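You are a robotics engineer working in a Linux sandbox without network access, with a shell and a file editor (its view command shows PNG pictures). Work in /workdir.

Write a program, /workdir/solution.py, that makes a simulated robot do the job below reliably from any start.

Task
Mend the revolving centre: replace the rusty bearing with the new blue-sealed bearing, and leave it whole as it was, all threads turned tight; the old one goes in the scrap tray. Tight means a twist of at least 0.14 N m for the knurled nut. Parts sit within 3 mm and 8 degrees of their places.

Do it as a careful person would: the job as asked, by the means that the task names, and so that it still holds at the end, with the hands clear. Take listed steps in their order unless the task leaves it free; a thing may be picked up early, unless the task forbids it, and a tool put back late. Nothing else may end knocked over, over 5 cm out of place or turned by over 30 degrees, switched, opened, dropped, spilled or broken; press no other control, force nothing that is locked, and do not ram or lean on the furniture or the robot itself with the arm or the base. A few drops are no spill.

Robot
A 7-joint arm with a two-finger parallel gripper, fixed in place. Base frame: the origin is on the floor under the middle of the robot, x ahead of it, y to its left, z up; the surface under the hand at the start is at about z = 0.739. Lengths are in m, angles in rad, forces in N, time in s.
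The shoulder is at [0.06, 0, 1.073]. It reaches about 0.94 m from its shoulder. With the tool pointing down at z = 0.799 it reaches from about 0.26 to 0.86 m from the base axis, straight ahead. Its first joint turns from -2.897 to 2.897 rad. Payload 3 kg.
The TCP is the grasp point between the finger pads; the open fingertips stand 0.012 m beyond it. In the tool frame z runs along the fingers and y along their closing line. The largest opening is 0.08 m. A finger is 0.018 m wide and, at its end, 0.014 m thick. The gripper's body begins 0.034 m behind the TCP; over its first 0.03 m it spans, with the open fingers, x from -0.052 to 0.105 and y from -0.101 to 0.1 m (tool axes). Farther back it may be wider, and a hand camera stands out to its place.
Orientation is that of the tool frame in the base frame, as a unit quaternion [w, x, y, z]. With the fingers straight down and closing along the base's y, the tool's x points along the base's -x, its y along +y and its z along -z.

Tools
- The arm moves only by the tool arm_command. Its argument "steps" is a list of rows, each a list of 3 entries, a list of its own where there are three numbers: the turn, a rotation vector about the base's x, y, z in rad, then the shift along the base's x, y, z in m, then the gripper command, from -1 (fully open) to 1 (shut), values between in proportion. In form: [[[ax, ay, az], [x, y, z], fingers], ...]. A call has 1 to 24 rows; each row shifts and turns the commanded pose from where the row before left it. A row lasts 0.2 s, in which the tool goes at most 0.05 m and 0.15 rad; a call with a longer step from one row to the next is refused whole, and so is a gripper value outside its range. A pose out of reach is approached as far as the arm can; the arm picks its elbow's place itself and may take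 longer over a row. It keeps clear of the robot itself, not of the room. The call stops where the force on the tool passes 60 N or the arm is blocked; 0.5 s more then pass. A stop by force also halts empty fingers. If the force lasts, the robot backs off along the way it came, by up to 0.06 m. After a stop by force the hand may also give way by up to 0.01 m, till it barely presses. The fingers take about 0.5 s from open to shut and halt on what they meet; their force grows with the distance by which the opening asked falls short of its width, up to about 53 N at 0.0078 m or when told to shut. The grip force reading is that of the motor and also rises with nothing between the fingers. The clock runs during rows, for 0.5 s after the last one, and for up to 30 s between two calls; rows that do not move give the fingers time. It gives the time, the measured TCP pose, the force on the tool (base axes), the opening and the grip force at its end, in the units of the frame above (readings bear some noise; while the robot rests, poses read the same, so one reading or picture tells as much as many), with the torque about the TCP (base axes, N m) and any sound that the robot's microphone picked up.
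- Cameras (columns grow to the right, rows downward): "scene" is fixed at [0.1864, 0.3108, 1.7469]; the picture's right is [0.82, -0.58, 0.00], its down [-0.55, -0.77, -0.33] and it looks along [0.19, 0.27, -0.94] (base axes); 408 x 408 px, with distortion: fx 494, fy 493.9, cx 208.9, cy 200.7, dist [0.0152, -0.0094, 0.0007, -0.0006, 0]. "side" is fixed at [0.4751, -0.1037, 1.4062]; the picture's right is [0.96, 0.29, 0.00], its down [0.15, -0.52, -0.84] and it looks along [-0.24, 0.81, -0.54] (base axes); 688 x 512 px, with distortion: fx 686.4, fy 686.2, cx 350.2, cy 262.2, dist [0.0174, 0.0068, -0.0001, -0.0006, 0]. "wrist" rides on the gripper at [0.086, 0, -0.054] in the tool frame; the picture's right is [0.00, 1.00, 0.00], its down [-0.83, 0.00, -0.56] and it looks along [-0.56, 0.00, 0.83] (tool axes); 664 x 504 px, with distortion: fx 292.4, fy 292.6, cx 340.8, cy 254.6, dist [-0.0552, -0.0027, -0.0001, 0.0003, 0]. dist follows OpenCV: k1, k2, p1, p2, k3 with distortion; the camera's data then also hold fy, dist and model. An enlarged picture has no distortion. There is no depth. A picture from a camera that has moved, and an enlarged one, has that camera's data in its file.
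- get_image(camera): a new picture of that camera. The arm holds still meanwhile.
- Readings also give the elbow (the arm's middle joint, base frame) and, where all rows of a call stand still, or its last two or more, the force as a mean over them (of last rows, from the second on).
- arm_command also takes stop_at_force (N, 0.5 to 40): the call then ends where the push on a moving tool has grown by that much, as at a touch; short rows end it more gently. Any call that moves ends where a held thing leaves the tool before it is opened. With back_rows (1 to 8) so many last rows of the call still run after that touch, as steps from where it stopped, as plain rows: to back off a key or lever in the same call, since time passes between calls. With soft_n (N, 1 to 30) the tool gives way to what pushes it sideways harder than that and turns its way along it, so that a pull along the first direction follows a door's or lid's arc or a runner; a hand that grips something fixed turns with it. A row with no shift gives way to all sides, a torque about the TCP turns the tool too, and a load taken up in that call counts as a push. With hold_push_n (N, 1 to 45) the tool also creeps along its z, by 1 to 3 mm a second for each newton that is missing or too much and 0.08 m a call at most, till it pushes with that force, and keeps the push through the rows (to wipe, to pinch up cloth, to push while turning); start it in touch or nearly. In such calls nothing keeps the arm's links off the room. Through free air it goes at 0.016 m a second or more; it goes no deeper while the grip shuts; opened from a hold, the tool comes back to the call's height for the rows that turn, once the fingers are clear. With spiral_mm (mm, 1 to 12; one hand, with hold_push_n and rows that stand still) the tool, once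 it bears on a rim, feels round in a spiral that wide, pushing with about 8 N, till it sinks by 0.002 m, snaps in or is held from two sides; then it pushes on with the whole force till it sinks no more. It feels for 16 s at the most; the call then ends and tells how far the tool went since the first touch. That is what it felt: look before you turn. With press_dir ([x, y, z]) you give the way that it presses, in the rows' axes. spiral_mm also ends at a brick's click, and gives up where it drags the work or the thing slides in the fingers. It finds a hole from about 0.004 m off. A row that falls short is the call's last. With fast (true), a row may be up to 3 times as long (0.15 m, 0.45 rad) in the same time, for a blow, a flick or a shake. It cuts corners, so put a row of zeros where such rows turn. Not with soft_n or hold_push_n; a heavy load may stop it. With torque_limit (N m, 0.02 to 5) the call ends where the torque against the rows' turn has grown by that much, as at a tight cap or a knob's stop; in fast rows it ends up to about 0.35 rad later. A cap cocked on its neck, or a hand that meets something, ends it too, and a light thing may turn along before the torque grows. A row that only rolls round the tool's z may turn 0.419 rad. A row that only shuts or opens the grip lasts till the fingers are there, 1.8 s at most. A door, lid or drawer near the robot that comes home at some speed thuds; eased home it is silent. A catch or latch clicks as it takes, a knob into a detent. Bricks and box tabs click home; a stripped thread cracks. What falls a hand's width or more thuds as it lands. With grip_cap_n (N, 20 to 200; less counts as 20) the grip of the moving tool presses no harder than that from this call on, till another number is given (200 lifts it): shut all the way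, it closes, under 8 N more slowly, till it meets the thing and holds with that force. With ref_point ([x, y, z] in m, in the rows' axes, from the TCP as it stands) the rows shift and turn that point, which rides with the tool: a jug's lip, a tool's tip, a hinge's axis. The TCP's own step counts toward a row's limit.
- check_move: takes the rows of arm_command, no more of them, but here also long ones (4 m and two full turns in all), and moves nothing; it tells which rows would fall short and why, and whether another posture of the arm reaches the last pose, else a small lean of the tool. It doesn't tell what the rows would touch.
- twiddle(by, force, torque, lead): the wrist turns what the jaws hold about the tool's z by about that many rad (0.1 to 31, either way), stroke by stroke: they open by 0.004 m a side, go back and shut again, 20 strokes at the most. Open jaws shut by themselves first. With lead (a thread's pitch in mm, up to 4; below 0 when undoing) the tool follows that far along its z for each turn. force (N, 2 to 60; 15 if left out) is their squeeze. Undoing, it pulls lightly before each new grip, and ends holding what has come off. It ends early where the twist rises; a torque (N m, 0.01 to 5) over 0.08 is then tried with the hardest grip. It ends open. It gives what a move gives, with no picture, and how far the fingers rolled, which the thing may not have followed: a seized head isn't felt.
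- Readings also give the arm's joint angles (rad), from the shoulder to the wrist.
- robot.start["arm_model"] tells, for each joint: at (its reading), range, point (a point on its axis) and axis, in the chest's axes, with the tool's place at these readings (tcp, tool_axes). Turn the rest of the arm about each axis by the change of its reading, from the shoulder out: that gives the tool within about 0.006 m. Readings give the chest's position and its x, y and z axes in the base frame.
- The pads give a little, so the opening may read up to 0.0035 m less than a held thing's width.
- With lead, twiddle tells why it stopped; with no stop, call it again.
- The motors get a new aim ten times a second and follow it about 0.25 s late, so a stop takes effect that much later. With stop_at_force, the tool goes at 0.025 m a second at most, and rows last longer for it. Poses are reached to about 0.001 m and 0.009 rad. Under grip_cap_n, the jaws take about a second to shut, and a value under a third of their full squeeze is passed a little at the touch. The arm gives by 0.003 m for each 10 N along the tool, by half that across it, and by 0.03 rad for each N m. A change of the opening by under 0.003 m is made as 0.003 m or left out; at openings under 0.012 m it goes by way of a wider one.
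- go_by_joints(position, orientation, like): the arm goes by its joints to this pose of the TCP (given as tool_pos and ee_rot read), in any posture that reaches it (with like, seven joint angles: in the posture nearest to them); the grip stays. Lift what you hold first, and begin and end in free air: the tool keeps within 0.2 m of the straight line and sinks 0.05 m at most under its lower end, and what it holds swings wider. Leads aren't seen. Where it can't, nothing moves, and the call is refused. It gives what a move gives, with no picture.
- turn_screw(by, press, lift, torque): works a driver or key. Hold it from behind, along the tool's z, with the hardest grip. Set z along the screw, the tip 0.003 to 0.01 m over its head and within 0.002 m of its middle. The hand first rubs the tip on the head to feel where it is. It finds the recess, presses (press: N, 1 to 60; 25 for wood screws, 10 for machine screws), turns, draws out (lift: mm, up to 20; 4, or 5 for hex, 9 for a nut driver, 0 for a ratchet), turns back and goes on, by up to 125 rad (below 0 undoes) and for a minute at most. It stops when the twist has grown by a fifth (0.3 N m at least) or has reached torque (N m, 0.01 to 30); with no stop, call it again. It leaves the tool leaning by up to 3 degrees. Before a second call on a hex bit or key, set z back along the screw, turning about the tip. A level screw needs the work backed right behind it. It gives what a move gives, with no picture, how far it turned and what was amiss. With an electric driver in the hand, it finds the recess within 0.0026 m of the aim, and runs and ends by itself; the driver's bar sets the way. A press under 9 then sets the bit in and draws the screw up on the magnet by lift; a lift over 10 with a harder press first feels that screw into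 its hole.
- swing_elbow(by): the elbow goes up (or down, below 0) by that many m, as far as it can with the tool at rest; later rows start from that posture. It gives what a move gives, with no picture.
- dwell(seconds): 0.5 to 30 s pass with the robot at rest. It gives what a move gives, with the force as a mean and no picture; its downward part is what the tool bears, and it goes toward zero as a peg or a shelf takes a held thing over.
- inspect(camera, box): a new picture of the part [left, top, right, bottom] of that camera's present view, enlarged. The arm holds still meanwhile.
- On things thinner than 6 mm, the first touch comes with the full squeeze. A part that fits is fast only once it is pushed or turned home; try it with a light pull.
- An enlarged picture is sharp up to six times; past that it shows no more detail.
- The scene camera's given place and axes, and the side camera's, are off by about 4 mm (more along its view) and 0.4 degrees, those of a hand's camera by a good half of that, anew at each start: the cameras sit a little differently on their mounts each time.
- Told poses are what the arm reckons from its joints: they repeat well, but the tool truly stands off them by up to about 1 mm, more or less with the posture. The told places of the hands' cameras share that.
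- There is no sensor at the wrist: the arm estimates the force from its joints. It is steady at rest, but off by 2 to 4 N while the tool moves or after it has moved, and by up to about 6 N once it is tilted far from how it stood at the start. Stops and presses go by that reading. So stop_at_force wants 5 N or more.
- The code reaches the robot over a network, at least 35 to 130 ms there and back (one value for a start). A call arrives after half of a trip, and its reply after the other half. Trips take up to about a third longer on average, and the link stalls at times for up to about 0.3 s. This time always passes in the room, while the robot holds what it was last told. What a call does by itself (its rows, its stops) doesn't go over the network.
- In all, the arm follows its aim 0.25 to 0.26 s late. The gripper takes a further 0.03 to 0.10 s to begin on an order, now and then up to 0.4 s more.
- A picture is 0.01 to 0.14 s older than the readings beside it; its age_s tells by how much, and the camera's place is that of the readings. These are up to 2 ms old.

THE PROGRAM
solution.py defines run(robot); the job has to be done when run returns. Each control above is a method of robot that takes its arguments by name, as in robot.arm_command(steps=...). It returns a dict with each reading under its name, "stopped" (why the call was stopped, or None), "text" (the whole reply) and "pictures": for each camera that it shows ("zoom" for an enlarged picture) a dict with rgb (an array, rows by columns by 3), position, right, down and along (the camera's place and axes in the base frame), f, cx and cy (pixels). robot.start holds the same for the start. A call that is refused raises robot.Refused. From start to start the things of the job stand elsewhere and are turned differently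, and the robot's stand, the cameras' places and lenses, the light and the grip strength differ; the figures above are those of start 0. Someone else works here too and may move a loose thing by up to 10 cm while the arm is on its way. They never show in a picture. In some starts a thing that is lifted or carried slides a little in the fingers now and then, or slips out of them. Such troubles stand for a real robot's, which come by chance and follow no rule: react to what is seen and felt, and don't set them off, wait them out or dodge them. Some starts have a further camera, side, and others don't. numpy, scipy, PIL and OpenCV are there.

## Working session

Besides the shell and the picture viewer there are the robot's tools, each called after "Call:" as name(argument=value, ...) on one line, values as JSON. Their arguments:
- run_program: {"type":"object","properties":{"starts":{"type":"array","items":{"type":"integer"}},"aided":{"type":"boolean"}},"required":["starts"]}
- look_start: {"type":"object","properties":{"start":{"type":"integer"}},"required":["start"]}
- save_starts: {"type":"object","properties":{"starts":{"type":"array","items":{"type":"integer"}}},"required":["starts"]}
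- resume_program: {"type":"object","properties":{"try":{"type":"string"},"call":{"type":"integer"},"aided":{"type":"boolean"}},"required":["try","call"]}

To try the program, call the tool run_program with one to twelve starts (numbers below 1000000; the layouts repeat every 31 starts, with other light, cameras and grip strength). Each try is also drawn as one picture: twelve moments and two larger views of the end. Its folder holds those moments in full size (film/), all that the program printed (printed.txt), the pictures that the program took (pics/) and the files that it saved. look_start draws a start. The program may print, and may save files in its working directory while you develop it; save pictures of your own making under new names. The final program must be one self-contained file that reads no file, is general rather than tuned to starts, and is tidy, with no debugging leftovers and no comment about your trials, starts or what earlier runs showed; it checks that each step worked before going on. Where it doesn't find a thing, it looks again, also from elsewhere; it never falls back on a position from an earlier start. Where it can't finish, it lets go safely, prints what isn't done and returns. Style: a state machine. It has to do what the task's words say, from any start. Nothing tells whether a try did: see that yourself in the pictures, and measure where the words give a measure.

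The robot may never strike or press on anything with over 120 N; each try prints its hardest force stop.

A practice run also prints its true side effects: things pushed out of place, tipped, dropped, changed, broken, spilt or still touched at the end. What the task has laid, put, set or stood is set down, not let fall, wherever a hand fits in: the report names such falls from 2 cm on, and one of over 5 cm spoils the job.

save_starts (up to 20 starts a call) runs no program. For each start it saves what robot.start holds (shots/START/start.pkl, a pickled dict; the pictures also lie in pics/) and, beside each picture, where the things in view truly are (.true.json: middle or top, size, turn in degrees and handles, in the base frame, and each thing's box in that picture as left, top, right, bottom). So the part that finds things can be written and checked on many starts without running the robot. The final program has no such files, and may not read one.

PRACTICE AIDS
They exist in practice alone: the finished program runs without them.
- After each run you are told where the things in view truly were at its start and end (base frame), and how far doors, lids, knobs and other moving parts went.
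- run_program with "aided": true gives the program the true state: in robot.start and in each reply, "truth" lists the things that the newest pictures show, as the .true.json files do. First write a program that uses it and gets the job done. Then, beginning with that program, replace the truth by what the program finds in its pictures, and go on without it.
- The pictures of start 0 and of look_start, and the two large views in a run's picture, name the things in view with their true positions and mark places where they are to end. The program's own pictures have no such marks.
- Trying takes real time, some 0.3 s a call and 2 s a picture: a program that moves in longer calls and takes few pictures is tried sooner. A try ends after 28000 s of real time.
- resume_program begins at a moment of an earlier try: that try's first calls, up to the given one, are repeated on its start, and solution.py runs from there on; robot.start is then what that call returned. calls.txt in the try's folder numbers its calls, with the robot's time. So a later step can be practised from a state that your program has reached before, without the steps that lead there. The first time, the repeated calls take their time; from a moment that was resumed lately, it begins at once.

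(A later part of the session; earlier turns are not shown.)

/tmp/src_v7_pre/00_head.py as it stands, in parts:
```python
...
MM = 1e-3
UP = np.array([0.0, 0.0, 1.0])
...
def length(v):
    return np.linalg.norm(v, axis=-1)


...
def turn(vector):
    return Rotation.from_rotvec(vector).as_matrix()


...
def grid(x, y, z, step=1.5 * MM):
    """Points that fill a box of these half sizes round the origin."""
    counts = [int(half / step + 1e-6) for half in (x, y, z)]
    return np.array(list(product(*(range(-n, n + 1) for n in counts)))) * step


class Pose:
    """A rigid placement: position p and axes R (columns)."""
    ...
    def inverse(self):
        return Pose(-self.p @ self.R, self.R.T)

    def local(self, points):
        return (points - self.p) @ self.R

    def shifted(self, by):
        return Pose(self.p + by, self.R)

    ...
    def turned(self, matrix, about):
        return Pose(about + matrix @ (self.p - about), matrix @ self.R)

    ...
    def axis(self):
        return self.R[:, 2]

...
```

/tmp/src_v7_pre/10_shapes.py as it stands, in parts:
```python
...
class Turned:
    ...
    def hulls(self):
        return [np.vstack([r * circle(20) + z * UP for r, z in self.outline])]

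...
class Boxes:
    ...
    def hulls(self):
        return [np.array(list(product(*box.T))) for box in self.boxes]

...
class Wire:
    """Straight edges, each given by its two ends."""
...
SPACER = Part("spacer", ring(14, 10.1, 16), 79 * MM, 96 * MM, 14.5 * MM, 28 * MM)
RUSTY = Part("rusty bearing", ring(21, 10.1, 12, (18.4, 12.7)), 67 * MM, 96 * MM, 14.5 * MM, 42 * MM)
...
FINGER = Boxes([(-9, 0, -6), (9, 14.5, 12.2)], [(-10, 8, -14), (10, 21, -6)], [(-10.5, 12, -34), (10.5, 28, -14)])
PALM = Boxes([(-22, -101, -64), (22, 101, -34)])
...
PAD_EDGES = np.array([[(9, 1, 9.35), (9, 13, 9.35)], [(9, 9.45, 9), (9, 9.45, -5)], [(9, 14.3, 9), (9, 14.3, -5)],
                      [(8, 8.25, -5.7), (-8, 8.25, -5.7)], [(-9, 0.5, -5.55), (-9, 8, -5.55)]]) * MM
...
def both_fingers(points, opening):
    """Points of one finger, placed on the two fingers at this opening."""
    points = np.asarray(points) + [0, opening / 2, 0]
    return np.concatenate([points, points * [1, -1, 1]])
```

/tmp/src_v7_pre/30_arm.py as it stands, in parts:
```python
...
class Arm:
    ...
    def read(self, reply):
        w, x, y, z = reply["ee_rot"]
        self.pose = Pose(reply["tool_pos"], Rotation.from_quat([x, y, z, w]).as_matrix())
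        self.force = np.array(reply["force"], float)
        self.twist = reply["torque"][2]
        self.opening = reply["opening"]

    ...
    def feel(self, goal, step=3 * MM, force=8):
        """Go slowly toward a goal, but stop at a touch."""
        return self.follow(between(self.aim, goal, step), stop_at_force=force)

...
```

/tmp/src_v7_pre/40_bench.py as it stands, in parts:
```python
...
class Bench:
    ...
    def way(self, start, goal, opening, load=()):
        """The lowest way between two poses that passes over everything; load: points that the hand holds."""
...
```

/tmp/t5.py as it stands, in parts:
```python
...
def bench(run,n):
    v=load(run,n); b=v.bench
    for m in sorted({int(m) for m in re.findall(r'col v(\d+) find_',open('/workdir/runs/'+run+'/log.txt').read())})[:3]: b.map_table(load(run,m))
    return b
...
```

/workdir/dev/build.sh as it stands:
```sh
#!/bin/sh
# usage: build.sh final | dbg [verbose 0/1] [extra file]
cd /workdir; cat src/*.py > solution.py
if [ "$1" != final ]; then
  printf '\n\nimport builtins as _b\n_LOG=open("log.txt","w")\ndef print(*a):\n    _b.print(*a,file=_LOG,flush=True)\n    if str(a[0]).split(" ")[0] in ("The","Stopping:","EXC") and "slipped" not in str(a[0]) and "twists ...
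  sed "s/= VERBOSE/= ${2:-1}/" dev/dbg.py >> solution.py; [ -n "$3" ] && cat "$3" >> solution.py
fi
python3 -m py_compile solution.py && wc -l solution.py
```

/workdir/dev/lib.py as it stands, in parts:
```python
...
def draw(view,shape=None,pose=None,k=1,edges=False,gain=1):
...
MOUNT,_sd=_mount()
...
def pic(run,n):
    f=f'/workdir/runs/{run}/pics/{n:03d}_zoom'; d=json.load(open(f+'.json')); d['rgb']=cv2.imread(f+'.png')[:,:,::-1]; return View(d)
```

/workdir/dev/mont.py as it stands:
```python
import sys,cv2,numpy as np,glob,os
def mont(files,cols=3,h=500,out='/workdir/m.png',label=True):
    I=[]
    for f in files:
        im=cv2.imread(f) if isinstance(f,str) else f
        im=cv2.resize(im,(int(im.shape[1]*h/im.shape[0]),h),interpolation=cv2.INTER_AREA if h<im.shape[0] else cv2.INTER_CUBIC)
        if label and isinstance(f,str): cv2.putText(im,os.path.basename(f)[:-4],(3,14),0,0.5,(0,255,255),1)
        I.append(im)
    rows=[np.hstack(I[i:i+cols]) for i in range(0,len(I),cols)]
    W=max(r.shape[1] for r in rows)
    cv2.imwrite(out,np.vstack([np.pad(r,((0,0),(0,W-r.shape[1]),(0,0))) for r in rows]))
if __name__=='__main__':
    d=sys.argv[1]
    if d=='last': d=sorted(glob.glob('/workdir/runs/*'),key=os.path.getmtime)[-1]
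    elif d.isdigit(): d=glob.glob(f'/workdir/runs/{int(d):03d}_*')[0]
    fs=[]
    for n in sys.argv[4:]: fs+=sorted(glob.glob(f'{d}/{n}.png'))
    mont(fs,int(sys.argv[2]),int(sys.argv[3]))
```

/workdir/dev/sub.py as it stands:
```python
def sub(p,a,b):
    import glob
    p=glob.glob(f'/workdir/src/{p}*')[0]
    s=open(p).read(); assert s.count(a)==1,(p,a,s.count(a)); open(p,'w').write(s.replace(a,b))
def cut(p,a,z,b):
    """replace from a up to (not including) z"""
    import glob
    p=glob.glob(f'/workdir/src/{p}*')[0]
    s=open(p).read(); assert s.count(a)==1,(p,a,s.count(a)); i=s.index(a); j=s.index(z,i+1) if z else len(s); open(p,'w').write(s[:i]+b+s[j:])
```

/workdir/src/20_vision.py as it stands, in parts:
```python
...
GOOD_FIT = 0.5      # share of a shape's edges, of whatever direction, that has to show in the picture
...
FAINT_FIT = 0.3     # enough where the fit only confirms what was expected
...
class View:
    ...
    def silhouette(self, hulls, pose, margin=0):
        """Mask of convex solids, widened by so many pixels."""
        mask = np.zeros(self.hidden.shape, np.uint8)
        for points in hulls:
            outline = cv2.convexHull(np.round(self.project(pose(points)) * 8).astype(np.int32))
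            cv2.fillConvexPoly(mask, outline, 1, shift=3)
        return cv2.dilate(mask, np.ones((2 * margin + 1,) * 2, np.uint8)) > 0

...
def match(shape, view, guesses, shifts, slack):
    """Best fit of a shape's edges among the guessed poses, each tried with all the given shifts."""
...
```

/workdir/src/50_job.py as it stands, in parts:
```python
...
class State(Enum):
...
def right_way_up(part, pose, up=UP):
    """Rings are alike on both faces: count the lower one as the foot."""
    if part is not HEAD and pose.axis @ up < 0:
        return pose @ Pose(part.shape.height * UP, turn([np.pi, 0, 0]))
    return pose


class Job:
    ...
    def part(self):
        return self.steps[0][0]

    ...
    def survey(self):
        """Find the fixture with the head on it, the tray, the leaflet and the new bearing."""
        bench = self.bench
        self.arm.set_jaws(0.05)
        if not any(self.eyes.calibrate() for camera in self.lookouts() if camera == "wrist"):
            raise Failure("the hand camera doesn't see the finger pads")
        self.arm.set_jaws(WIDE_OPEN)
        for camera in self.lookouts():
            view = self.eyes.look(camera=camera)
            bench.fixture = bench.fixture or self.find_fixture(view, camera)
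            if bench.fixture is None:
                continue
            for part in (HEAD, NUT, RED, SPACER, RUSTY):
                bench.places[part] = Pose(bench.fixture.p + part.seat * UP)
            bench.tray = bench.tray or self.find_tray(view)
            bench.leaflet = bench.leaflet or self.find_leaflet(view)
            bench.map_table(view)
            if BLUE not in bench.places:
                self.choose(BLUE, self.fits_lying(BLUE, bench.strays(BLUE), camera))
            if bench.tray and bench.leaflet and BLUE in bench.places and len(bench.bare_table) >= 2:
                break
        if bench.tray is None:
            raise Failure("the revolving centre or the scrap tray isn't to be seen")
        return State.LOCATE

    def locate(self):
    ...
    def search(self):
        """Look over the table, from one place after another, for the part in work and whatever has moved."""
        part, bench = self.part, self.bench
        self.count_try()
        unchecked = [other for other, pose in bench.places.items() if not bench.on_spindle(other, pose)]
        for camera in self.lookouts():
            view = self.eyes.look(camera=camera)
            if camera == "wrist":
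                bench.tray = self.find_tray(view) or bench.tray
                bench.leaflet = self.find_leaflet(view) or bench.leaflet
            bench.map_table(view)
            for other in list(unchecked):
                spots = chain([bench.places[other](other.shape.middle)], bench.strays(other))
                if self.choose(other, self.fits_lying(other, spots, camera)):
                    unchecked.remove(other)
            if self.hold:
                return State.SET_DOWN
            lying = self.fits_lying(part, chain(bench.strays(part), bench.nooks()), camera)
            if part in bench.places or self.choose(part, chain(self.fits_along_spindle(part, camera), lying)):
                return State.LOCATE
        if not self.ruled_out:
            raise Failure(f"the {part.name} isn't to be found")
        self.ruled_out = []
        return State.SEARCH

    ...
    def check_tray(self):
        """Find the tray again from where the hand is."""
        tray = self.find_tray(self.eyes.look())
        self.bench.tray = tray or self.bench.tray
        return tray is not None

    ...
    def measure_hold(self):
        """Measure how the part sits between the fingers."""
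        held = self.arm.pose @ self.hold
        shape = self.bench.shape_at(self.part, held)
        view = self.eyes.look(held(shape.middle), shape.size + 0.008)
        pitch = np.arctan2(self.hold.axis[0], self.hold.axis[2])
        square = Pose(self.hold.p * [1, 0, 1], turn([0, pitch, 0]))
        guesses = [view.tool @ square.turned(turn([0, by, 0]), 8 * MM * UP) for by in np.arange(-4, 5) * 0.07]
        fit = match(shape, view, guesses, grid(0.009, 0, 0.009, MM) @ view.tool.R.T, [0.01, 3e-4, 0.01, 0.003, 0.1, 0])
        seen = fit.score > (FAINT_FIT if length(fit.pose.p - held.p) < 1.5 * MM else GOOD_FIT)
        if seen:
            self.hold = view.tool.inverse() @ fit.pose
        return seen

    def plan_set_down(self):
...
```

View /workdir/m.png

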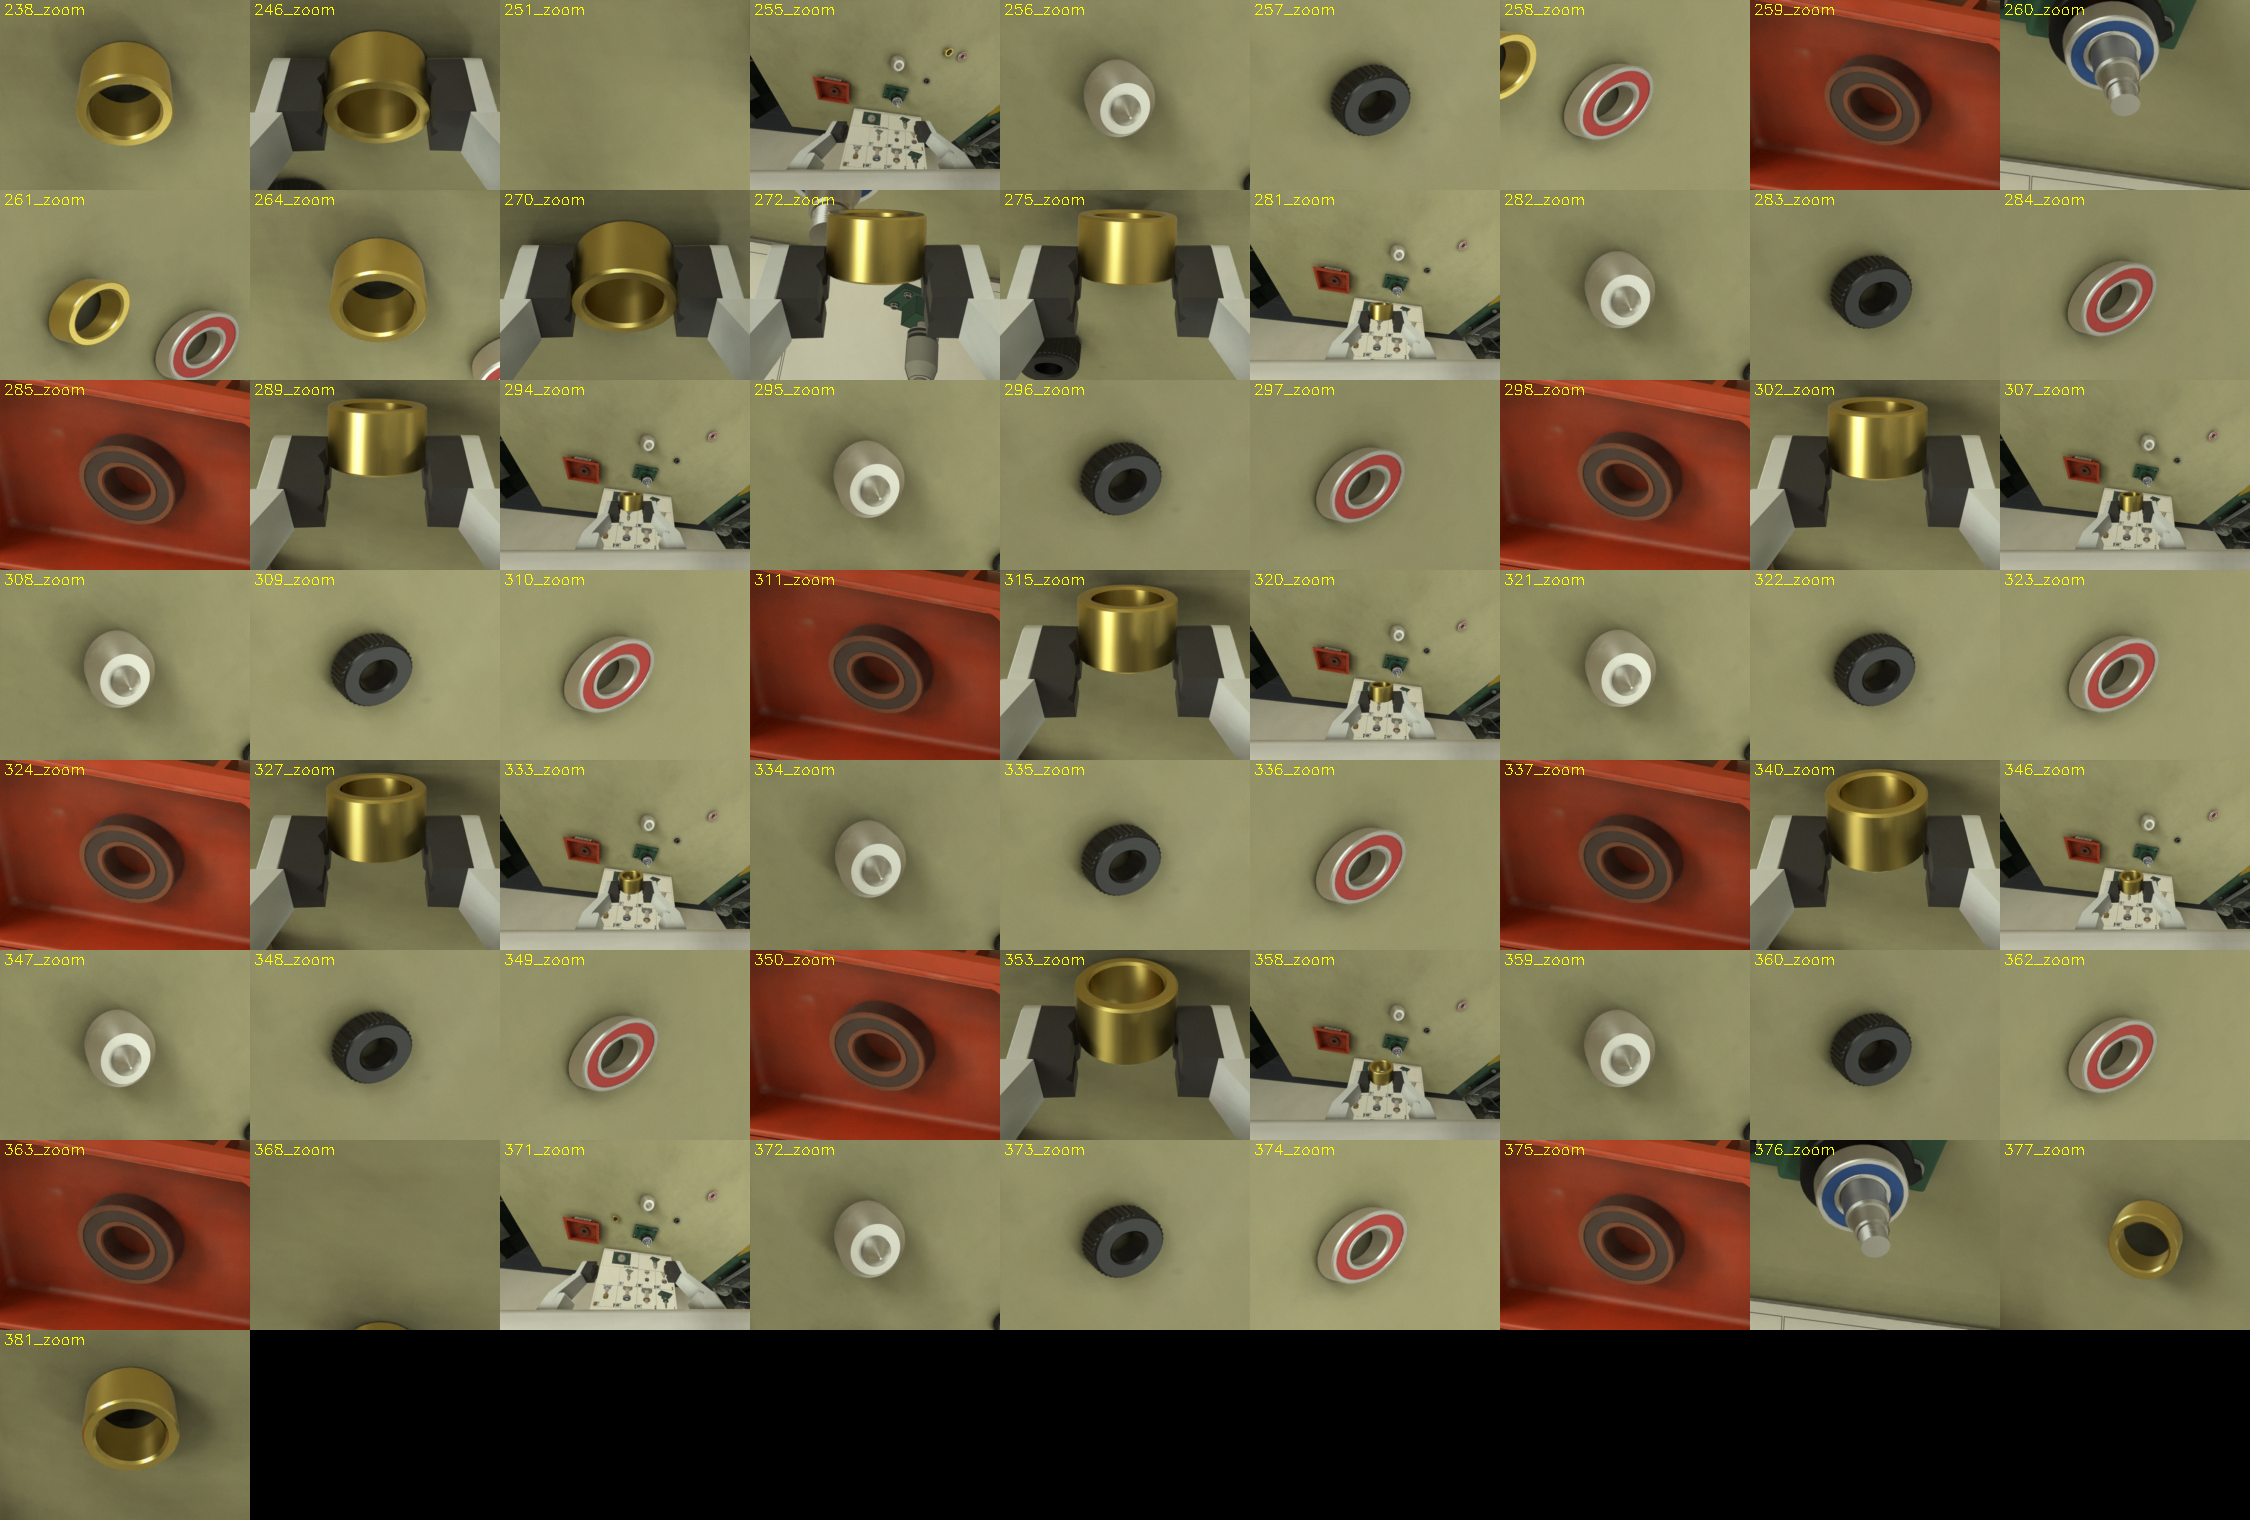

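```bash
cd /workdir && cat dev/lib.py; cat dev/dbg.py; cat runs/047_start1079/pics/272_zoom.json; ls dev; sed -n 266,282p runs/047_start1079/calls.txt
```

```text
import glob,pickle,os,json,sys,time
sys.path.insert(0,'/workdir/dev')
from mont import mont
for _f in sorted(glob.glob('/workdir/src/*.py')): exec(compile(open(_f).read(),_f,'exec'))
np.set_printoptions(precision=2, suppress=True, linewidth=170)
def old(run,st,name):
    d=pickle.load(open(f'/workdir/runs/{run:03d}_start{st}/{name}.pkl','rb')); q=d['q']
    v=View(d['pic']); v.tool=Pose(d['p'],Rotation.from_quat([q[1],q[2],q[3],q[0]]).as_matrix()); v.opening=d['o']
    if np.linalg.norm(v.camera.p-v.tool.p)<0.15: v.tool=v.camera@MOUNT.inverse()
    return v
def draw(view,shape=None,pose=None,k=1,edges=False,gain=1):
    im=np.clip(view.rgb[:,:,::-1]*gain,0,255).astype(np.uint8).copy()
    im[view.hidden>0]=im[view.hidden>0]*0.7+np.array([60,0,0])
    if k!=1: im=cv2.resize(im,None,fx=k,fy=k,interpolation=cv2.INTER_CUBIC)
    if edges:
        e=np.round((view.edges.data[:-1,:2]+.5)*k-.5).astype(int); im[e[:,1],e[:,0]]=(0,255,255)
    if shape is not None:
        _,px,n=view.trace(shape,pose); d,i=view.edges.query(view.edge_key(px,n)); gap=np.abs(np.sum((view.edges.data[i,:2]-px)*n,1))
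        for p,dd,g in zip(px,d,gap): cv2.circle(im,tuple(np.round(((p+.5)*k-.5)*8).astype(int).tolist()),12,(0,255,0) if dd<6 and g<2 else (255,0,255),-1,cv2.LINE_AA,3)
    return im

def _mount():
    P=[];R=[]
    for i in range(20):
        s=pickle.load(open(f'/workdir/shots/{i}/start.pkl','rb')); q=s['ee_rot']; m=Pose(s['tool_pos'],Rotation.from_quat([q[1],q[2],q[3],q[0]]).as_matrix()).inverse()@View(s['pictures']['wrist']).camera
        P.append(m.p);R.append(m.R)
    return Pose(np.mean(P,0),Rotation.from_matrix(R).mean().as_matrix()),np.std(P,0)
MOUNT,_sd=_mount()
def gaps(v,sh,p):
    _,px,n=v.trace(sh,p); d,i=v.edges.query(v.edge_key(px,n)); g=np.sum((v.edges.data[i,:2]-px)*n,1); return g,d
def padcal(v):
    f=match(finger_pads(v.opening),[v],[v.tool],grid(.009,.009,.009),np.r_[[.01]*3,0,0,0]); return -v.tool.local(f.pose.p),f.score
def cal(v,d): v.camera=v.camera.shifted(v.tool.R@d); return v
def hidefingers(v):
    b=[corners((-9.5,-.5,-6),(9.5,15,10))*MM, np.vstack([corners((-10,7.5,-6),(10,16,-5)),corners((-11,12,-34),(11,32,-22))])*MM]
    v.hidden=v.silhouette(*[v.tool((x+[0,v.opening/2,0])*[1,s,1]) for x in b for s in (1,-1)]); return v
def profile(v,pose,z0,z1,rmax=30,res=.1):
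    e=pose.local(v.camera.p); D=np.hypot(*e[:2])*1e3; u=-unit(e*FLAT); w=np.array([u[1],-u[0],0])
    R,Z=np.meshgrid(np.arange(-rmax,rmax,res),np.arange(z1,z0,-res)); s=R/D
    P=(R*np.sqrt(1-s*s))[...,None]*w-(R*s)[...,None]*u+Z[...,None]*UP
    uv=v.project(pose(P*MM)).astype(np.float32); im=cv2.remap((np.sqrt(v.rgb[:,:,::-1])*16).astype(np.uint8),uv[...,0],uv[...,1],cv2.INTER_CUBIC)
    for z in range(int(np.ceil(z0/5))*5,int(z1),5): y=int(round((z1-z)/res)); im[y:y+1,::4]=(0,0,255); cv2.putText(im,str(z),(0,y),0,.4,(0,0,255))
    for r in range(-rmax,rmax,5): x=int(round((r+rmax)/res)); im[::4,x]=(0,0,255); cv2.putText(im,str(r),(x,10),0,.4,(0,0,255))
    return im
def rect(v,pose,xr,yr,res,step=10):
    X,Y=np.meshgrid(np.arange(*xr,res),np.arange(yr[1],yr[0],-res)); uv=v.project(pose(np.dstack([X,Y,X*0])*MM)).astype(np.float32)
    im=cv2.remap((np.sqrt(v.rgb[:,:,::-1])*16).astype(np.uint8),uv[...,0],uv[...,1],cv2.INTER_CUBIC)
    for x in range(xr[0],xr[1],step): i=int((x-xr[0])/res); im[::4,i]=(0,0,255); cv2.putText(im,str(x),(i,10),0,.35,(0,0,255))
    for y in range(yr[1],yr[0],-step): i=int((yr[1]-y)/res); im[i,::4]=(0,0,255); cv2.putText(im,str(y),(0,i),0,.35,(0,0,255))
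    return im
def undist(d):
    v=View(d); K=np.array([[d['f'],0,d['cx']],[0,d['fy'],d['cy']],[0,0,1]]); v.rgb=cv2.undistort(v.rgb,K,np.array(d['dist'])); return v
PARTS={p.name:p for p in (HEAD,NUT,RED,SPACER,RUSTY,BLUE)}
TN={'head':'centre head','spacer':'bearing spacer'}
def load(run,n=None):
    d=pickle.load(open(f'/workdir/runs/{run}/v{n:03d}.pkl' if n else run,'rb')); p=dict(d['pic']); p['rgb']=cv2.imdecode(p['rgb'],1)[:,:,::-1]
    v=View(p); Q=lambda x: x and Pose(*x); v.camera=Q(d['camera']); v.tool=Q(d['tool']); v.hidden=np.unpackbits(d['hidden'])[:v.hidden.size].reshape(v.hidden.shape)>0
    b=Bench(); b.fixture,b.tray,b.leaflet=Q(d['fixture']),Q(d['tray']),Q(d['leaflet']); b.places={PARTS[k]:Q(x) for k,x in d['places'].items()}
    v.bench=b; v.T=d['T']; v.d=d; v.part=PARTS.get(d['part'] or None); return v
def logfits(pattern):
    import re
    for r in sorted(glob.glob('/workdir/runs/'+pattern)):
        st=None
        for l in open(r+'/log.txt'):
            if l[0]!=' ': st=l
            m=re.match(r'   fit v(\d+) (\w+) ([\d.]+) mid \[([^\]]*)\] tilt ([\d.]+)',l)
            if m: yield dict(run=os.path.basename(r),n=int(m[1]),fn=m[2],score=float(m[3]),mid=np.array(m[4].split(),float),tilt=float(m[5]),state=st,line=l)
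def pic(run,n):
    f=f'/workdir/runs/{run}/pics/{n:03d}_zoom'; d=json.load(open(f+'.json')); d['rgb']=cv2.imread(f+'.png')[:,:,::-1]; return View(d)


# ======================================================================= development only
import pickle as _pk, time as _time, traceback as _tb
np.set_printoptions(precision=1, suppress=True, linewidth=200)
_G = dict(n=0, T={}, t=0.0, job=None, calls=0)
_NAMES = {'head': 'centre head', 'spacer': 'bearing spacer'}
_VERBOSE = VERBOSE
class _Spy:
    def __init__(s, r): s.r = r; s.start = r.start; s.Refused = r.Refused; s.note(r.start)
    def note(s, rep):
        for t in rep.get('truth') or []: _G['T'][t['name']] = dict(t, at=rep.get('t', _G['t']))
        _G['t'] = rep.get('t', _G['t'])
    def __getattr__(s, k):
        def f(**kw):
            rep = getattr(s.r, k)(**kw); s.note(rep); _G['calls'] += 1
            if k == 'inspect': _G['pic'] = rep['pictures']['zoom']; return rep
            ex = [x for x in rep['text'].split('\n') if x.split(':')[0] not in ('t','tool_pos','ee_rot','force','torque','opening','grasp_force','joint angles','elbow','chest position','chest axes','mean force',"joints allow a turn about the tool's z of")]
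            if 'tool_pos' in rep and (ex or _VERBOSE):
                j = _G['job']; O = j.bench.fixture.p if j and j.bench.fixture else 0
                print('     .', _G['calls'], k[:7], len(kw.get('steps', [])), 't%.1f' % rep['t'], (np.array(rep['tool_pos']) - O) * 1e3, 'lag', (j.arm.aim.p - rep['tool_pos']) * 1e3, 'F', np.array(rep['force']), 'Tz %.2f' % rep['torque'][2], 'o%.1f g%.0f' % (rep['opening'] * 1e3, rep['grasp_force']), 'j', np.array(rep['joint angles']), ' | '.join(ex).replace("the force on the tool changed by as much as was asked; the commanded pose now lies on the row's line, as far along as the tool got", 'TOUCH'))
            return rep
        return f
def _truth(part):
    t = _G['T'].get(_NAMES.get(part.name, part.name)); j = _G['job']
    return '' if not t or not j.bench.fixture else f"true {(np.array(t['centre']) - j.bench.fixture.p) * 1e3} tilt {t['tilt']} @{t['at']:.0f}"
_look = Eyes.look
def _look2(s, point=None, radius=None, camera='wrist'):
    v = _look(s, point, radius, camera); _G['n'] += 1; v.n = _G['n']; b = _G['job'].bench
    P = lambda p: p and (p.p, p.R)
    d = dict(_G['pic']); d['rgb'] = cv2.imencode('.jpg', np.asarray(d['rgb'])[:, :, ::-1], [1, 97])[1]
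    _pk.dump(dict(pic=d, camera=P(v.camera), tool=P(v.tool), hidden=np.packbits(v.hidden), T=dict(_G['T']), cam=camera, wide=point is None, opening=s.arm.opening, fixture=P(b.fixture), tray=P(b.tray), leaflet=P(b.leaflet), places={k.name: P(p) for k, p in b.places.items()}, part=_G['job'].steps and _G['job'].part.name), open(f'v{v.n:03d}.pkl', 'wb'))
    return v
Eyes.look = _look2
_match = match
def match(shape, view, guesses, shifts, slack):
    t = _time.process_time(); f = _match(shape, view, guesses, shifts, slack); j = _G['job']
    O = j.bench.fixture.p if j.bench.fixture else 0
    im = (np.sqrt(view.rgb[:, :, ::-1]) * 16).astype(np.uint8).copy()
    for p in view.trace(shape, f.pose)[1]: cv2.circle(im, tuple(np.round(p).astype(int).tolist()), 1, (0, 255, 0), -1)
    cv2.putText(im, '%.2f' % f.score, (560, 30), 0, 1, (0, 255, 255), 2); cv2.imwrite(f'f{view.n:03d}.jpg', im)
    mid = f.pose(getattr(shape, 'middle', np.zeros(3)))
    print(f'   fit v{view.n} {_tb.extract_stack()[-2].name} {f.score:.2f} mid', (mid - O) * 1e3, 'tilt %.1f' % np.degrees(f.pose.tilt), 'tool', view.tool.local(f.pose.p) * 1e3 if view.tool else '', _truth(j.part), 'cpu %.1f' % (_time.process_time() - t))
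    return f
_mc = match_colour
def match_colour(view, *a, **k):
    f = _mc(view, *a, **k); n = _tb.extract_stack()[-2].name
    t = _G['T'].get(dict(find_tray='scrap tray', find_leaflet='centre leaflet', find_fixture='centre head').get(n))
    print(f'   col v{view.n} {n} {f.score:.2f}', f.pose and (f.pose(np.array([0, .0965 * (n == 'find_leaflet'), 0])) * 1e3, round(np.degrees(np.arctan2(f.pose.R[1, 0], f.pose.R[0, 0])))), t and (t['centre'], t['yaw']))
    return f
for _s in State:
    if _s is not State.DONE:
        def _w(fn, name):
            def g(self):
                print(f"{name} t={_G['t']:.0f} c={_G['calls']} cpu={_time.process_time():.0f}", self.steps and (self.part.name + ' ' + self.goal.name + ' ' + _truth(self.part)))
                return fn(self)
            return g
        setattr(Job, _s.name.lower(), _w(getattr(Job, _s.name.lower()), _s.name))
def run(robot):
    j = _G['job'] = Job(_Spy(robot))
    try: j.run()
    except Exception: print('EXC', _tb.format_exc())
    print('END t=%.0f' % _G['t'], 'left', len(j.steps), 'fixture', j.bench.fixture and j.bench.fixture.p * 1e3)
    for p in (HEAD, NUT, RED, SPACER, BLUE, RUSTY): print('  ', p.name, _truth(p))
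{"position": [0.2538, 0.5829, 0.9243], "right": [-0.9442, 0.3282, 0.0251], "down": [0.2852, 0.7778, 0.56], "along": [0.1644, 0.536, -0.8281], "f": 954.6, "cx": 341.5, "cy": -128.8, "age_s": 0.033}af.sh
audit.py
base.py
build.sh
cal19.pkl
curve.py
dbg.py
drop.py
e1.py
e10.py
e11.py
e12.py
e13.py
e14.py
e15.py
e2.py
e3.py
e4.py
e5.py
e6.py
e7.py
e8.py
e9.py
far.py
home.py
lg.sh
lib.py
mkdrop.sh
mont.py
pad19.pkl
seq.sh
sub.py
tools.py
twist.py
266 389.1 s arm_command
267 390.6 s go_by_joints
268 390.7 s inspect
269 391.1 s inspect
270 393.4 s inspect
271 394.4 s inspect
272 395.5 s inspect
273 399.8 s arm_command
274 403.4 s arm_command
275 403.4 s inspect
276 404.8 s arm_command
277 405.9 s arm_command
278 409.7 s arm_command
279 411.2 s go_by_joints
280 411.3 s inspect
281 411.7 s inspect
282 414.0 s inspect
```

```bash
cd /workdir && cat > /tmp/t1.py <<'E'
exec(open('/workdir/dev/lib.py').read())
run='047_start1079'
def getv(n,opening,off=np.zeros(3)):
    v=pic(run,n); U,_,Vt=np.linalg.svd(v.camera.R); v.camera.R=U@Vt
    v.tool=v.camera@MOUNT.inverse(); v.camera=v.camera.shifted(v.tool.R@off)
    v.hidden=v.silhouette([*both_fingers(FINGER.hulls(),opening),*PALM.hulls()],v.tool,2); return v
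v=getv(3,0.05); v.hidden[:]=False
f=match(Wire(both_fingers(PAD_EDGES,0.05)),v,[v.tool],grid(.012,.012,.012),[.01]*3+[0]*3); off=-v.tool.local(f.pose.p); print(f.score,off*1e3)
hold=Pose(SPACER.grip*UP,turn([0,np.pi,0])); ims=[]
for n in (246,270,272,275,289,302,315,327,340,353):
    v=getv(n,0.026,off); sh=SPACER.shape
    out=[]
    for turns,slide,step in ((4,0.009,MM),(22,0.015,1.5*MM)):
        t=time.time()
        g=[v.tool@hold.turned(turn([0,by,0]),8*MM*UP) for by in np.arange(-turns,turns+1)*0.07]
        f=match(sh,v,g,grid(slide,0,slide,step)@v.tool.R.T,[0.01,3e-4,0.01,0.003,0.1,0])
        h=v.tool.inverse()@f.pose
        print(n,turns,'%.2f'%f.score,h(sh.middle)*1e3,'pitch %.0f'%np.degrees(np.arctan2(h.axis[0],-h.axis[2])),'moved %.1f'%(length(h.p-hold.p)*1e3),'%.1fs'%(time.time()-t))
        ims.append(draw(v,sh,f.pose))
mont(ims,6,300)
E
python3 /tmp/t1.py
```

```text
0.881068705646147 [-0.88  0.86  1.65]
246 4 0.85 [0.28 0.07 6.59] pitch -0 moved 0.3 0.2s
246 22 0.85 [0.24 0.06 6.62] pitch -0 moved 0.3 0.3s
270 4 0.86 [-0.25  0.03  6.11] pitch -0 moved 0.4 0.2s
270 22 0.86 [-0.25  0.03  6.11] pitch -0 moved 0.4 0.3s
272 4 0.27 [ 9.63 -0.43 -0.8 ] pitch -9 moved 13.2 0.3s
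272 22 0.67 [ 4.71  0.41 13.91] pitch -49 moved 11.7 0.3s
275 4 0.37 [6.46 0.32 9.58] pitch -29 moved 10.6 0.3s
275 22 0.57 [ 4.85  0.24 12.29] pitch -44 moved 11.0 0.3s
289 4 0.32 [ 4.61 -0.02 10.86] pitch -26 moved 8.9 0.2s
289 22 0.64 [ 4.86  0.19 13.67] pitch -52 moved 11.9 0.3s
302 4 0.37 [5.52 0.19 9.64] pitch -23 moved 9.0 0.3s
302 22 0.72 [ 4.88  0.19 13.57] pitch -55 moved 12.0 0.4s
315 4 0.42 [11.    0.14  5.27] pitch -26 moved 14.6 0.3s
315 22 0.75 [ 5.06  0.12 13.24] pitch -59 moved 12.2 0.4s
327 4 0.38 [8.29 0.11 8.42] pitch -23 moved 11.4 0.3s
327 22 0.80 [ 4.95 -0.04 13.68] pitch -61 moved 12.3 0.4s
340 4 0.30 [-1.68 -0.06 15.54] pitch -3 moved 9.1 0.3s
340 22 0.80 [ 5.52 -0.02 12.36] pitch -70 moved 13.1 0.3s
353 4 0.33 [-0.49 -0.14 14.24] pitch -2 moved 7.7 0.3s
353 22 0.79 [ 5.73  0.03 11.8 ] pitch -73 moved 13.4 0.4s
```

View /workdir/m.png

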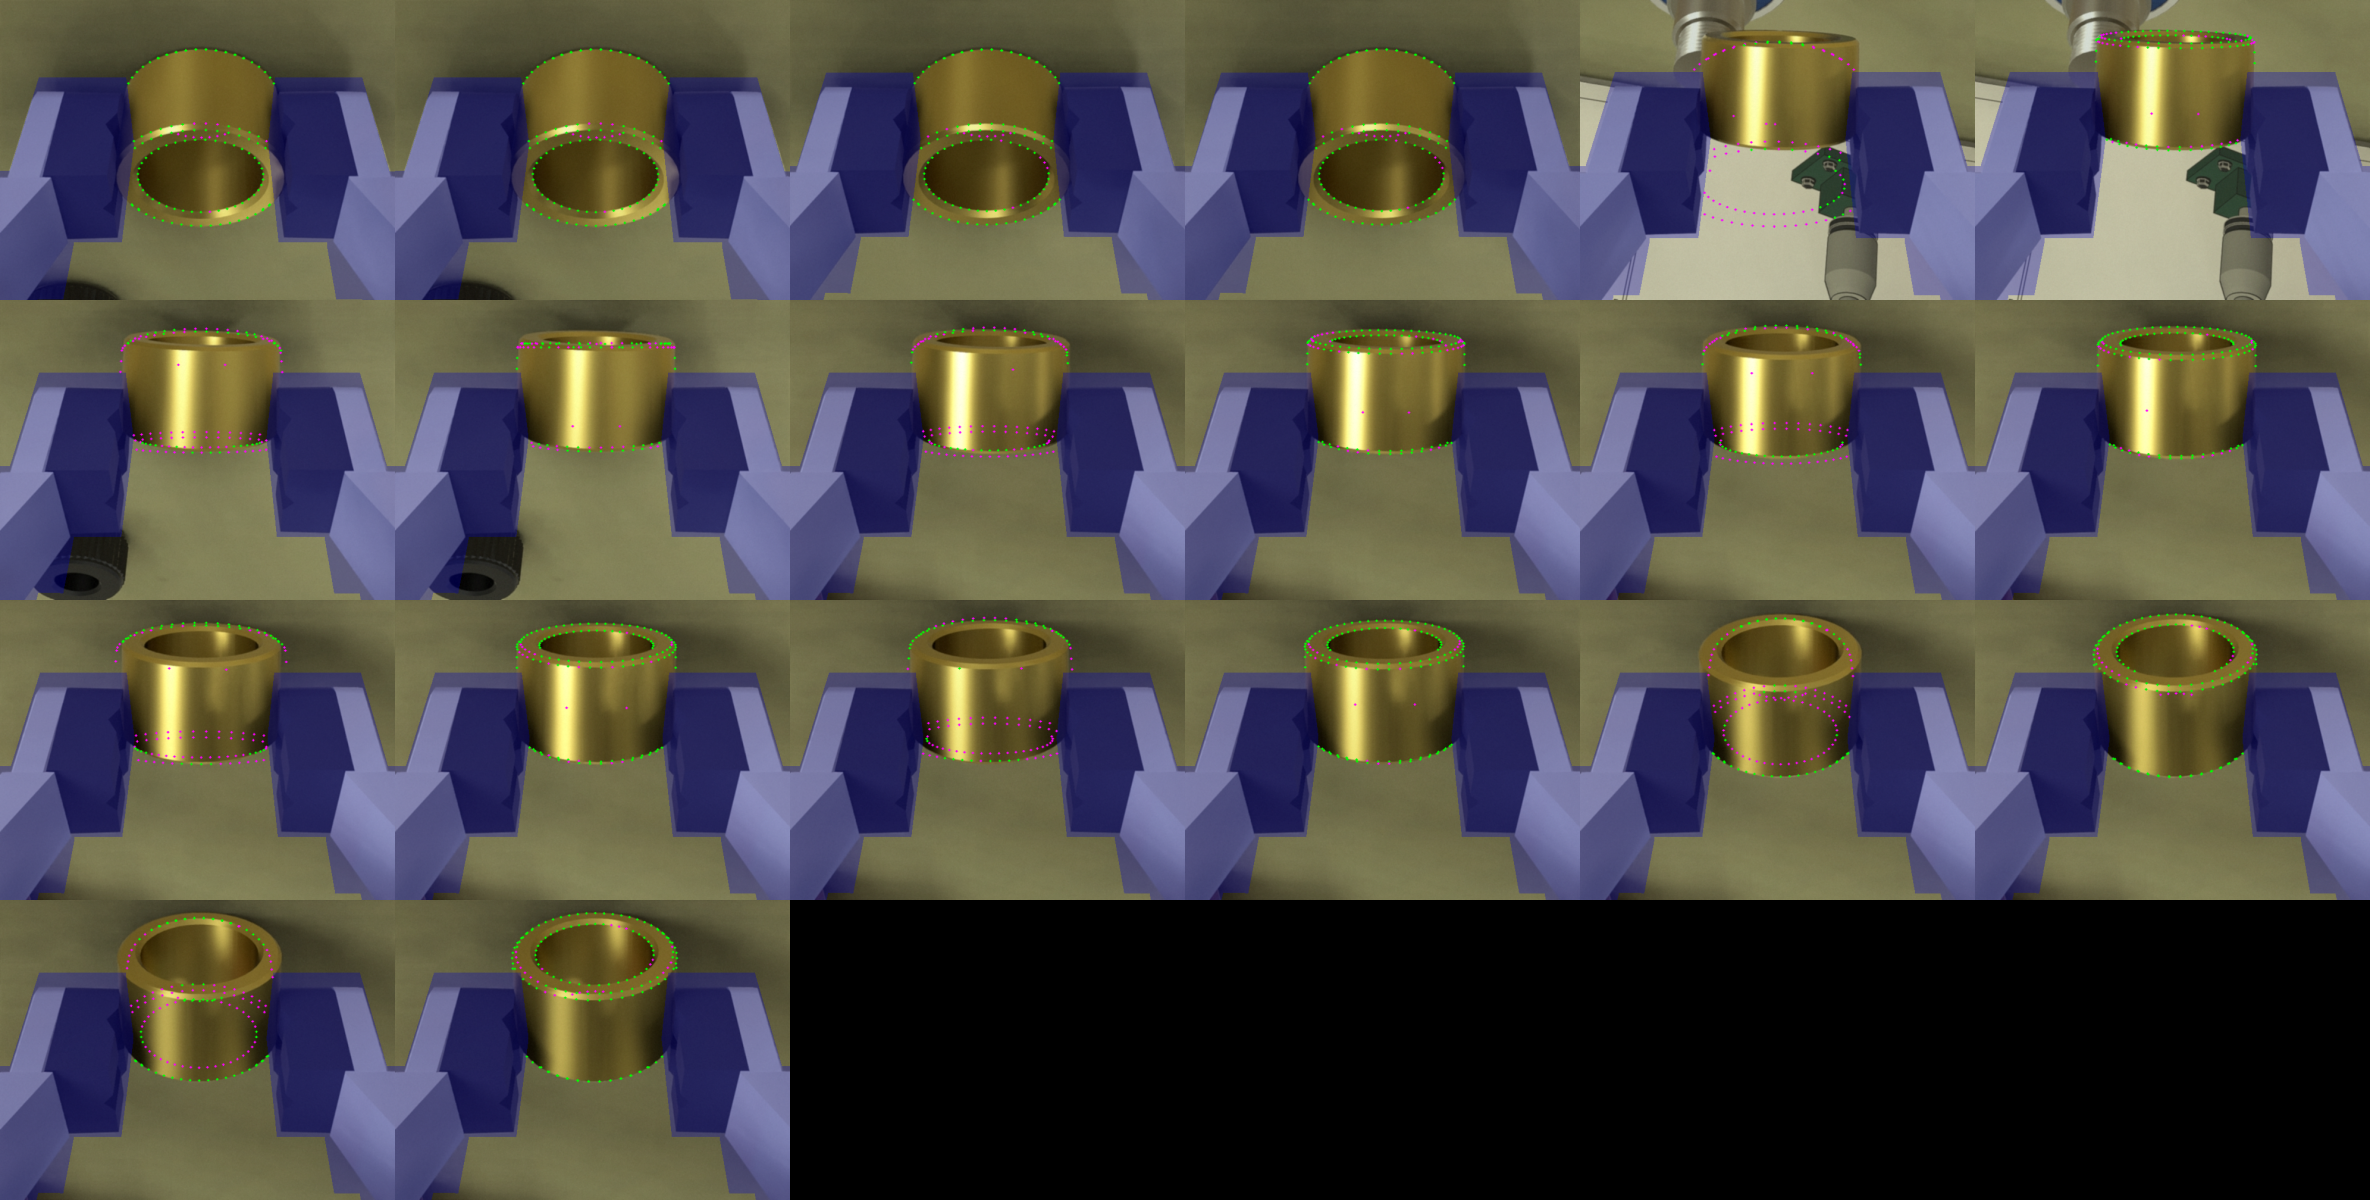

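```bash
cd /workdir && python3 - <<'E'
import sys; sys.path.insert(0,'dev')
from sub import sub
sub('50','''        """Measure how the part sits between the fingers."""
''','''        """Measure how the part sits between the fingers: about as before, or else slid and turned in any way."""
''')
sub('50','''        guesses = [view.tool @ square.turned(turn([0, by, 0]), 8 * MM * UP) for by in np.arange(-4, 5) * 0.07]
        fit = match(shape, view, guesses, grid(0.009, 0, 0.009, MM) @ view.tool.R.T, [0.01, 3e-4, 0.01, 0.003, 0.1, 0])
        seen = fit.score > (FAINT_FIT if length(fit.pose.p - held.p) < 1.5 * MM else GOOD_FIT)
        if seen:
            self.hold = view.tool.inverse() @ fit.pose
        return seen
''','''        for turns, shifts in ((range(-4, 5), grid(0.009, 0, 0.009, MM)), (range(-22, 23), grid(0.015, 0, 0.015))):
            guesses = [view.tool @ square.turned(turn([0, 0.07 * k, 0]), 8 * MM * UP) for k in turns]
            fit = match(shape, view, guesses, shifts @ view.tool.R.T, [0.01, 3e-4, 0.01, 0.003, 0.1, 0])
            if fit.score > (FAINT_FIT if length(fit.pose.p - held.p) < 1.5 * MM else GOOD_FIT):
                self.hold = view.tool.inverse() @ right_way_up(self.part, fit.pose, -view.tool.axis)
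                return True
        return False
''')
sub('50','''            tray = bench.tray
            if part is not RUSTY or self.check_tray() and length(bench.tray.p - tray.p) < 0.012:
                break
        before = (arm.pose @ self.hold)(part.shape.hulls()[0])[:, 2].min()
        self.measure_hold()
        sunk = before - (arm.pose @ self.hold)(part.shape.hulls()[0])[:, 2].min()
        rest = hand.shifted((sunk - 1.5 * MM) * UP)
        for _ in range(2):
            arm.feel(rest)
            if arm.pose.p[2] - rest.p[2] < 6 * MM:
''','''            tray, hold = bench.tray, self.hold
            seen = self.measure_hold()
            if hold.axis @ self.hold.axis < np.cos(0.3):
                continue
            if part is not RUSTY or self.check_tray() and length(bench.tray.p - tray.p) < 0.012:
                break
        planned, lowest = ((hand @ pose)(part.shape.hulls()[0])[:, 2].min() for pose in (hold, self.hold))
        rest = hand.shifted((planned - lowest - 1.5 * MM) * UP)
        for _ in range(2):
            arm.feel(rest)
            if arm.pose.p[2] - rest.p[2] < (6 * MM if seen else 0.018):
''')
sub('50','''            if self.hold:
                return State.SET_DOWN
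''','''            if self.hold:
                self.measure_hold()
                return State.SET_DOWN
''')
E
cat dev/drop.py; cat dev/seq.sh; cat dev/lg.sh; dev/build.sh dbg 1
```

```text
# ---- development: deliberate drops
import random as _rnd
_follow = Arm.follow
_D = dict(left=None, n=0, rng=None, per={})
def _follow2(s, poses, **o):
    j = _G['job']
    if _D['rng'] is None: _D['rng'] = _rnd.Random(str(s.robot.start['tool_pos']) + 'SEED')
    st = [f.name for f in _tb.extract_stack()]
    if s.held_width and j.hold and ('travel' in st or 'pull_off' in st and 'feel' in st) and len(poses) > 3 and j.part.name.split()[0] in WHICH:
        key = (j.part.name, j.goal)
        if not _D['per'].get(key) and _D['rng'].random() < (PROB if 'move' in st else PROB * 0.2):
            _D['per'][key] = 1
            k = _D['rng'].randint(1, min(len(poses), 20) - 2); rows = []
            for i, p in enumerate(poses[:k + 3]):
                rows.append([turn_vector(p.R @ s.aim.R.T).round(6).tolist(), (p.p - s.aim.p).round(6).tolist(), 1 - 2 * float(s.jaws if i < k else s.held_width + 0.008) / WIDE_OPEN]); s.aim = p
            s.read(s.robot.arm_command(steps=rows)); s.aim = s.pose; s.held_width = None
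            raise Dropped
    return _follow(s, poses, **o)
Arm.follow = _follow2
#!/bin/sh
for r in /workdir/runs/$1*; do printf "%s: " $(basename $r); grep -v '^ ' $r/log.txt | awk '/slipped/{printf "<<SLIP>> "; next} /^[A-Z_]+ t=/{printf "%s:%s ", $1,substr($5,1,3)}' | sed 's/LOCATE:... //g; s/LET_GO:... //g; s/SLIPPED:... //g; s/SURVEY:hea //; s/GRIP:\(...\) PULL_OFF:... SET_DOWN:... /-\1 /g; s/GRIP:knu UNSCREW:knu PULL_OFF:knu SET_DOWN:knu/-knu/; s/GRIP:\(...\) OFFER_UP:... PRESS_HOME:... /+\1 /g; s/GRIP:knu OFFER_UP:knu RUN_DOWN:knu TIGHTEN:knu/+knu/; s/END:.*//; s/WITHDRAW:.*/OK/; s/SEARCH:.../S/g; s/GRIP:/G:/g; s/SET_DOWN:.../down/g; s/OFFER_UP:.../offer/g; s/PRESS_HOME:.../press/g; s/PULL_OFF:.../pull/g; s/<<SLIP>>/!!/g' | python3 -c "
import sys,re
s=sys.stdin.read()
print(re.sub(r'((?:\S+ ){1,4}?)\1{2,}',lambda m:'(%s)x%d '%(m[1].strip(),len(m[0])//len(m[1])),s))"; done
#!/bin/sh
# lg.sh rundir from to
sed -n "${2:-1},${3:-\$}p" /workdir/runs/$1/log.txt | sed 's/ j \[[^]]*\]//; s/arm_com/ac/; s/  */ /g; s/\[ /[/g; s/ cpu.[0-9.]*//' | cut -c1-${W:-190}
1563 solution.py
```

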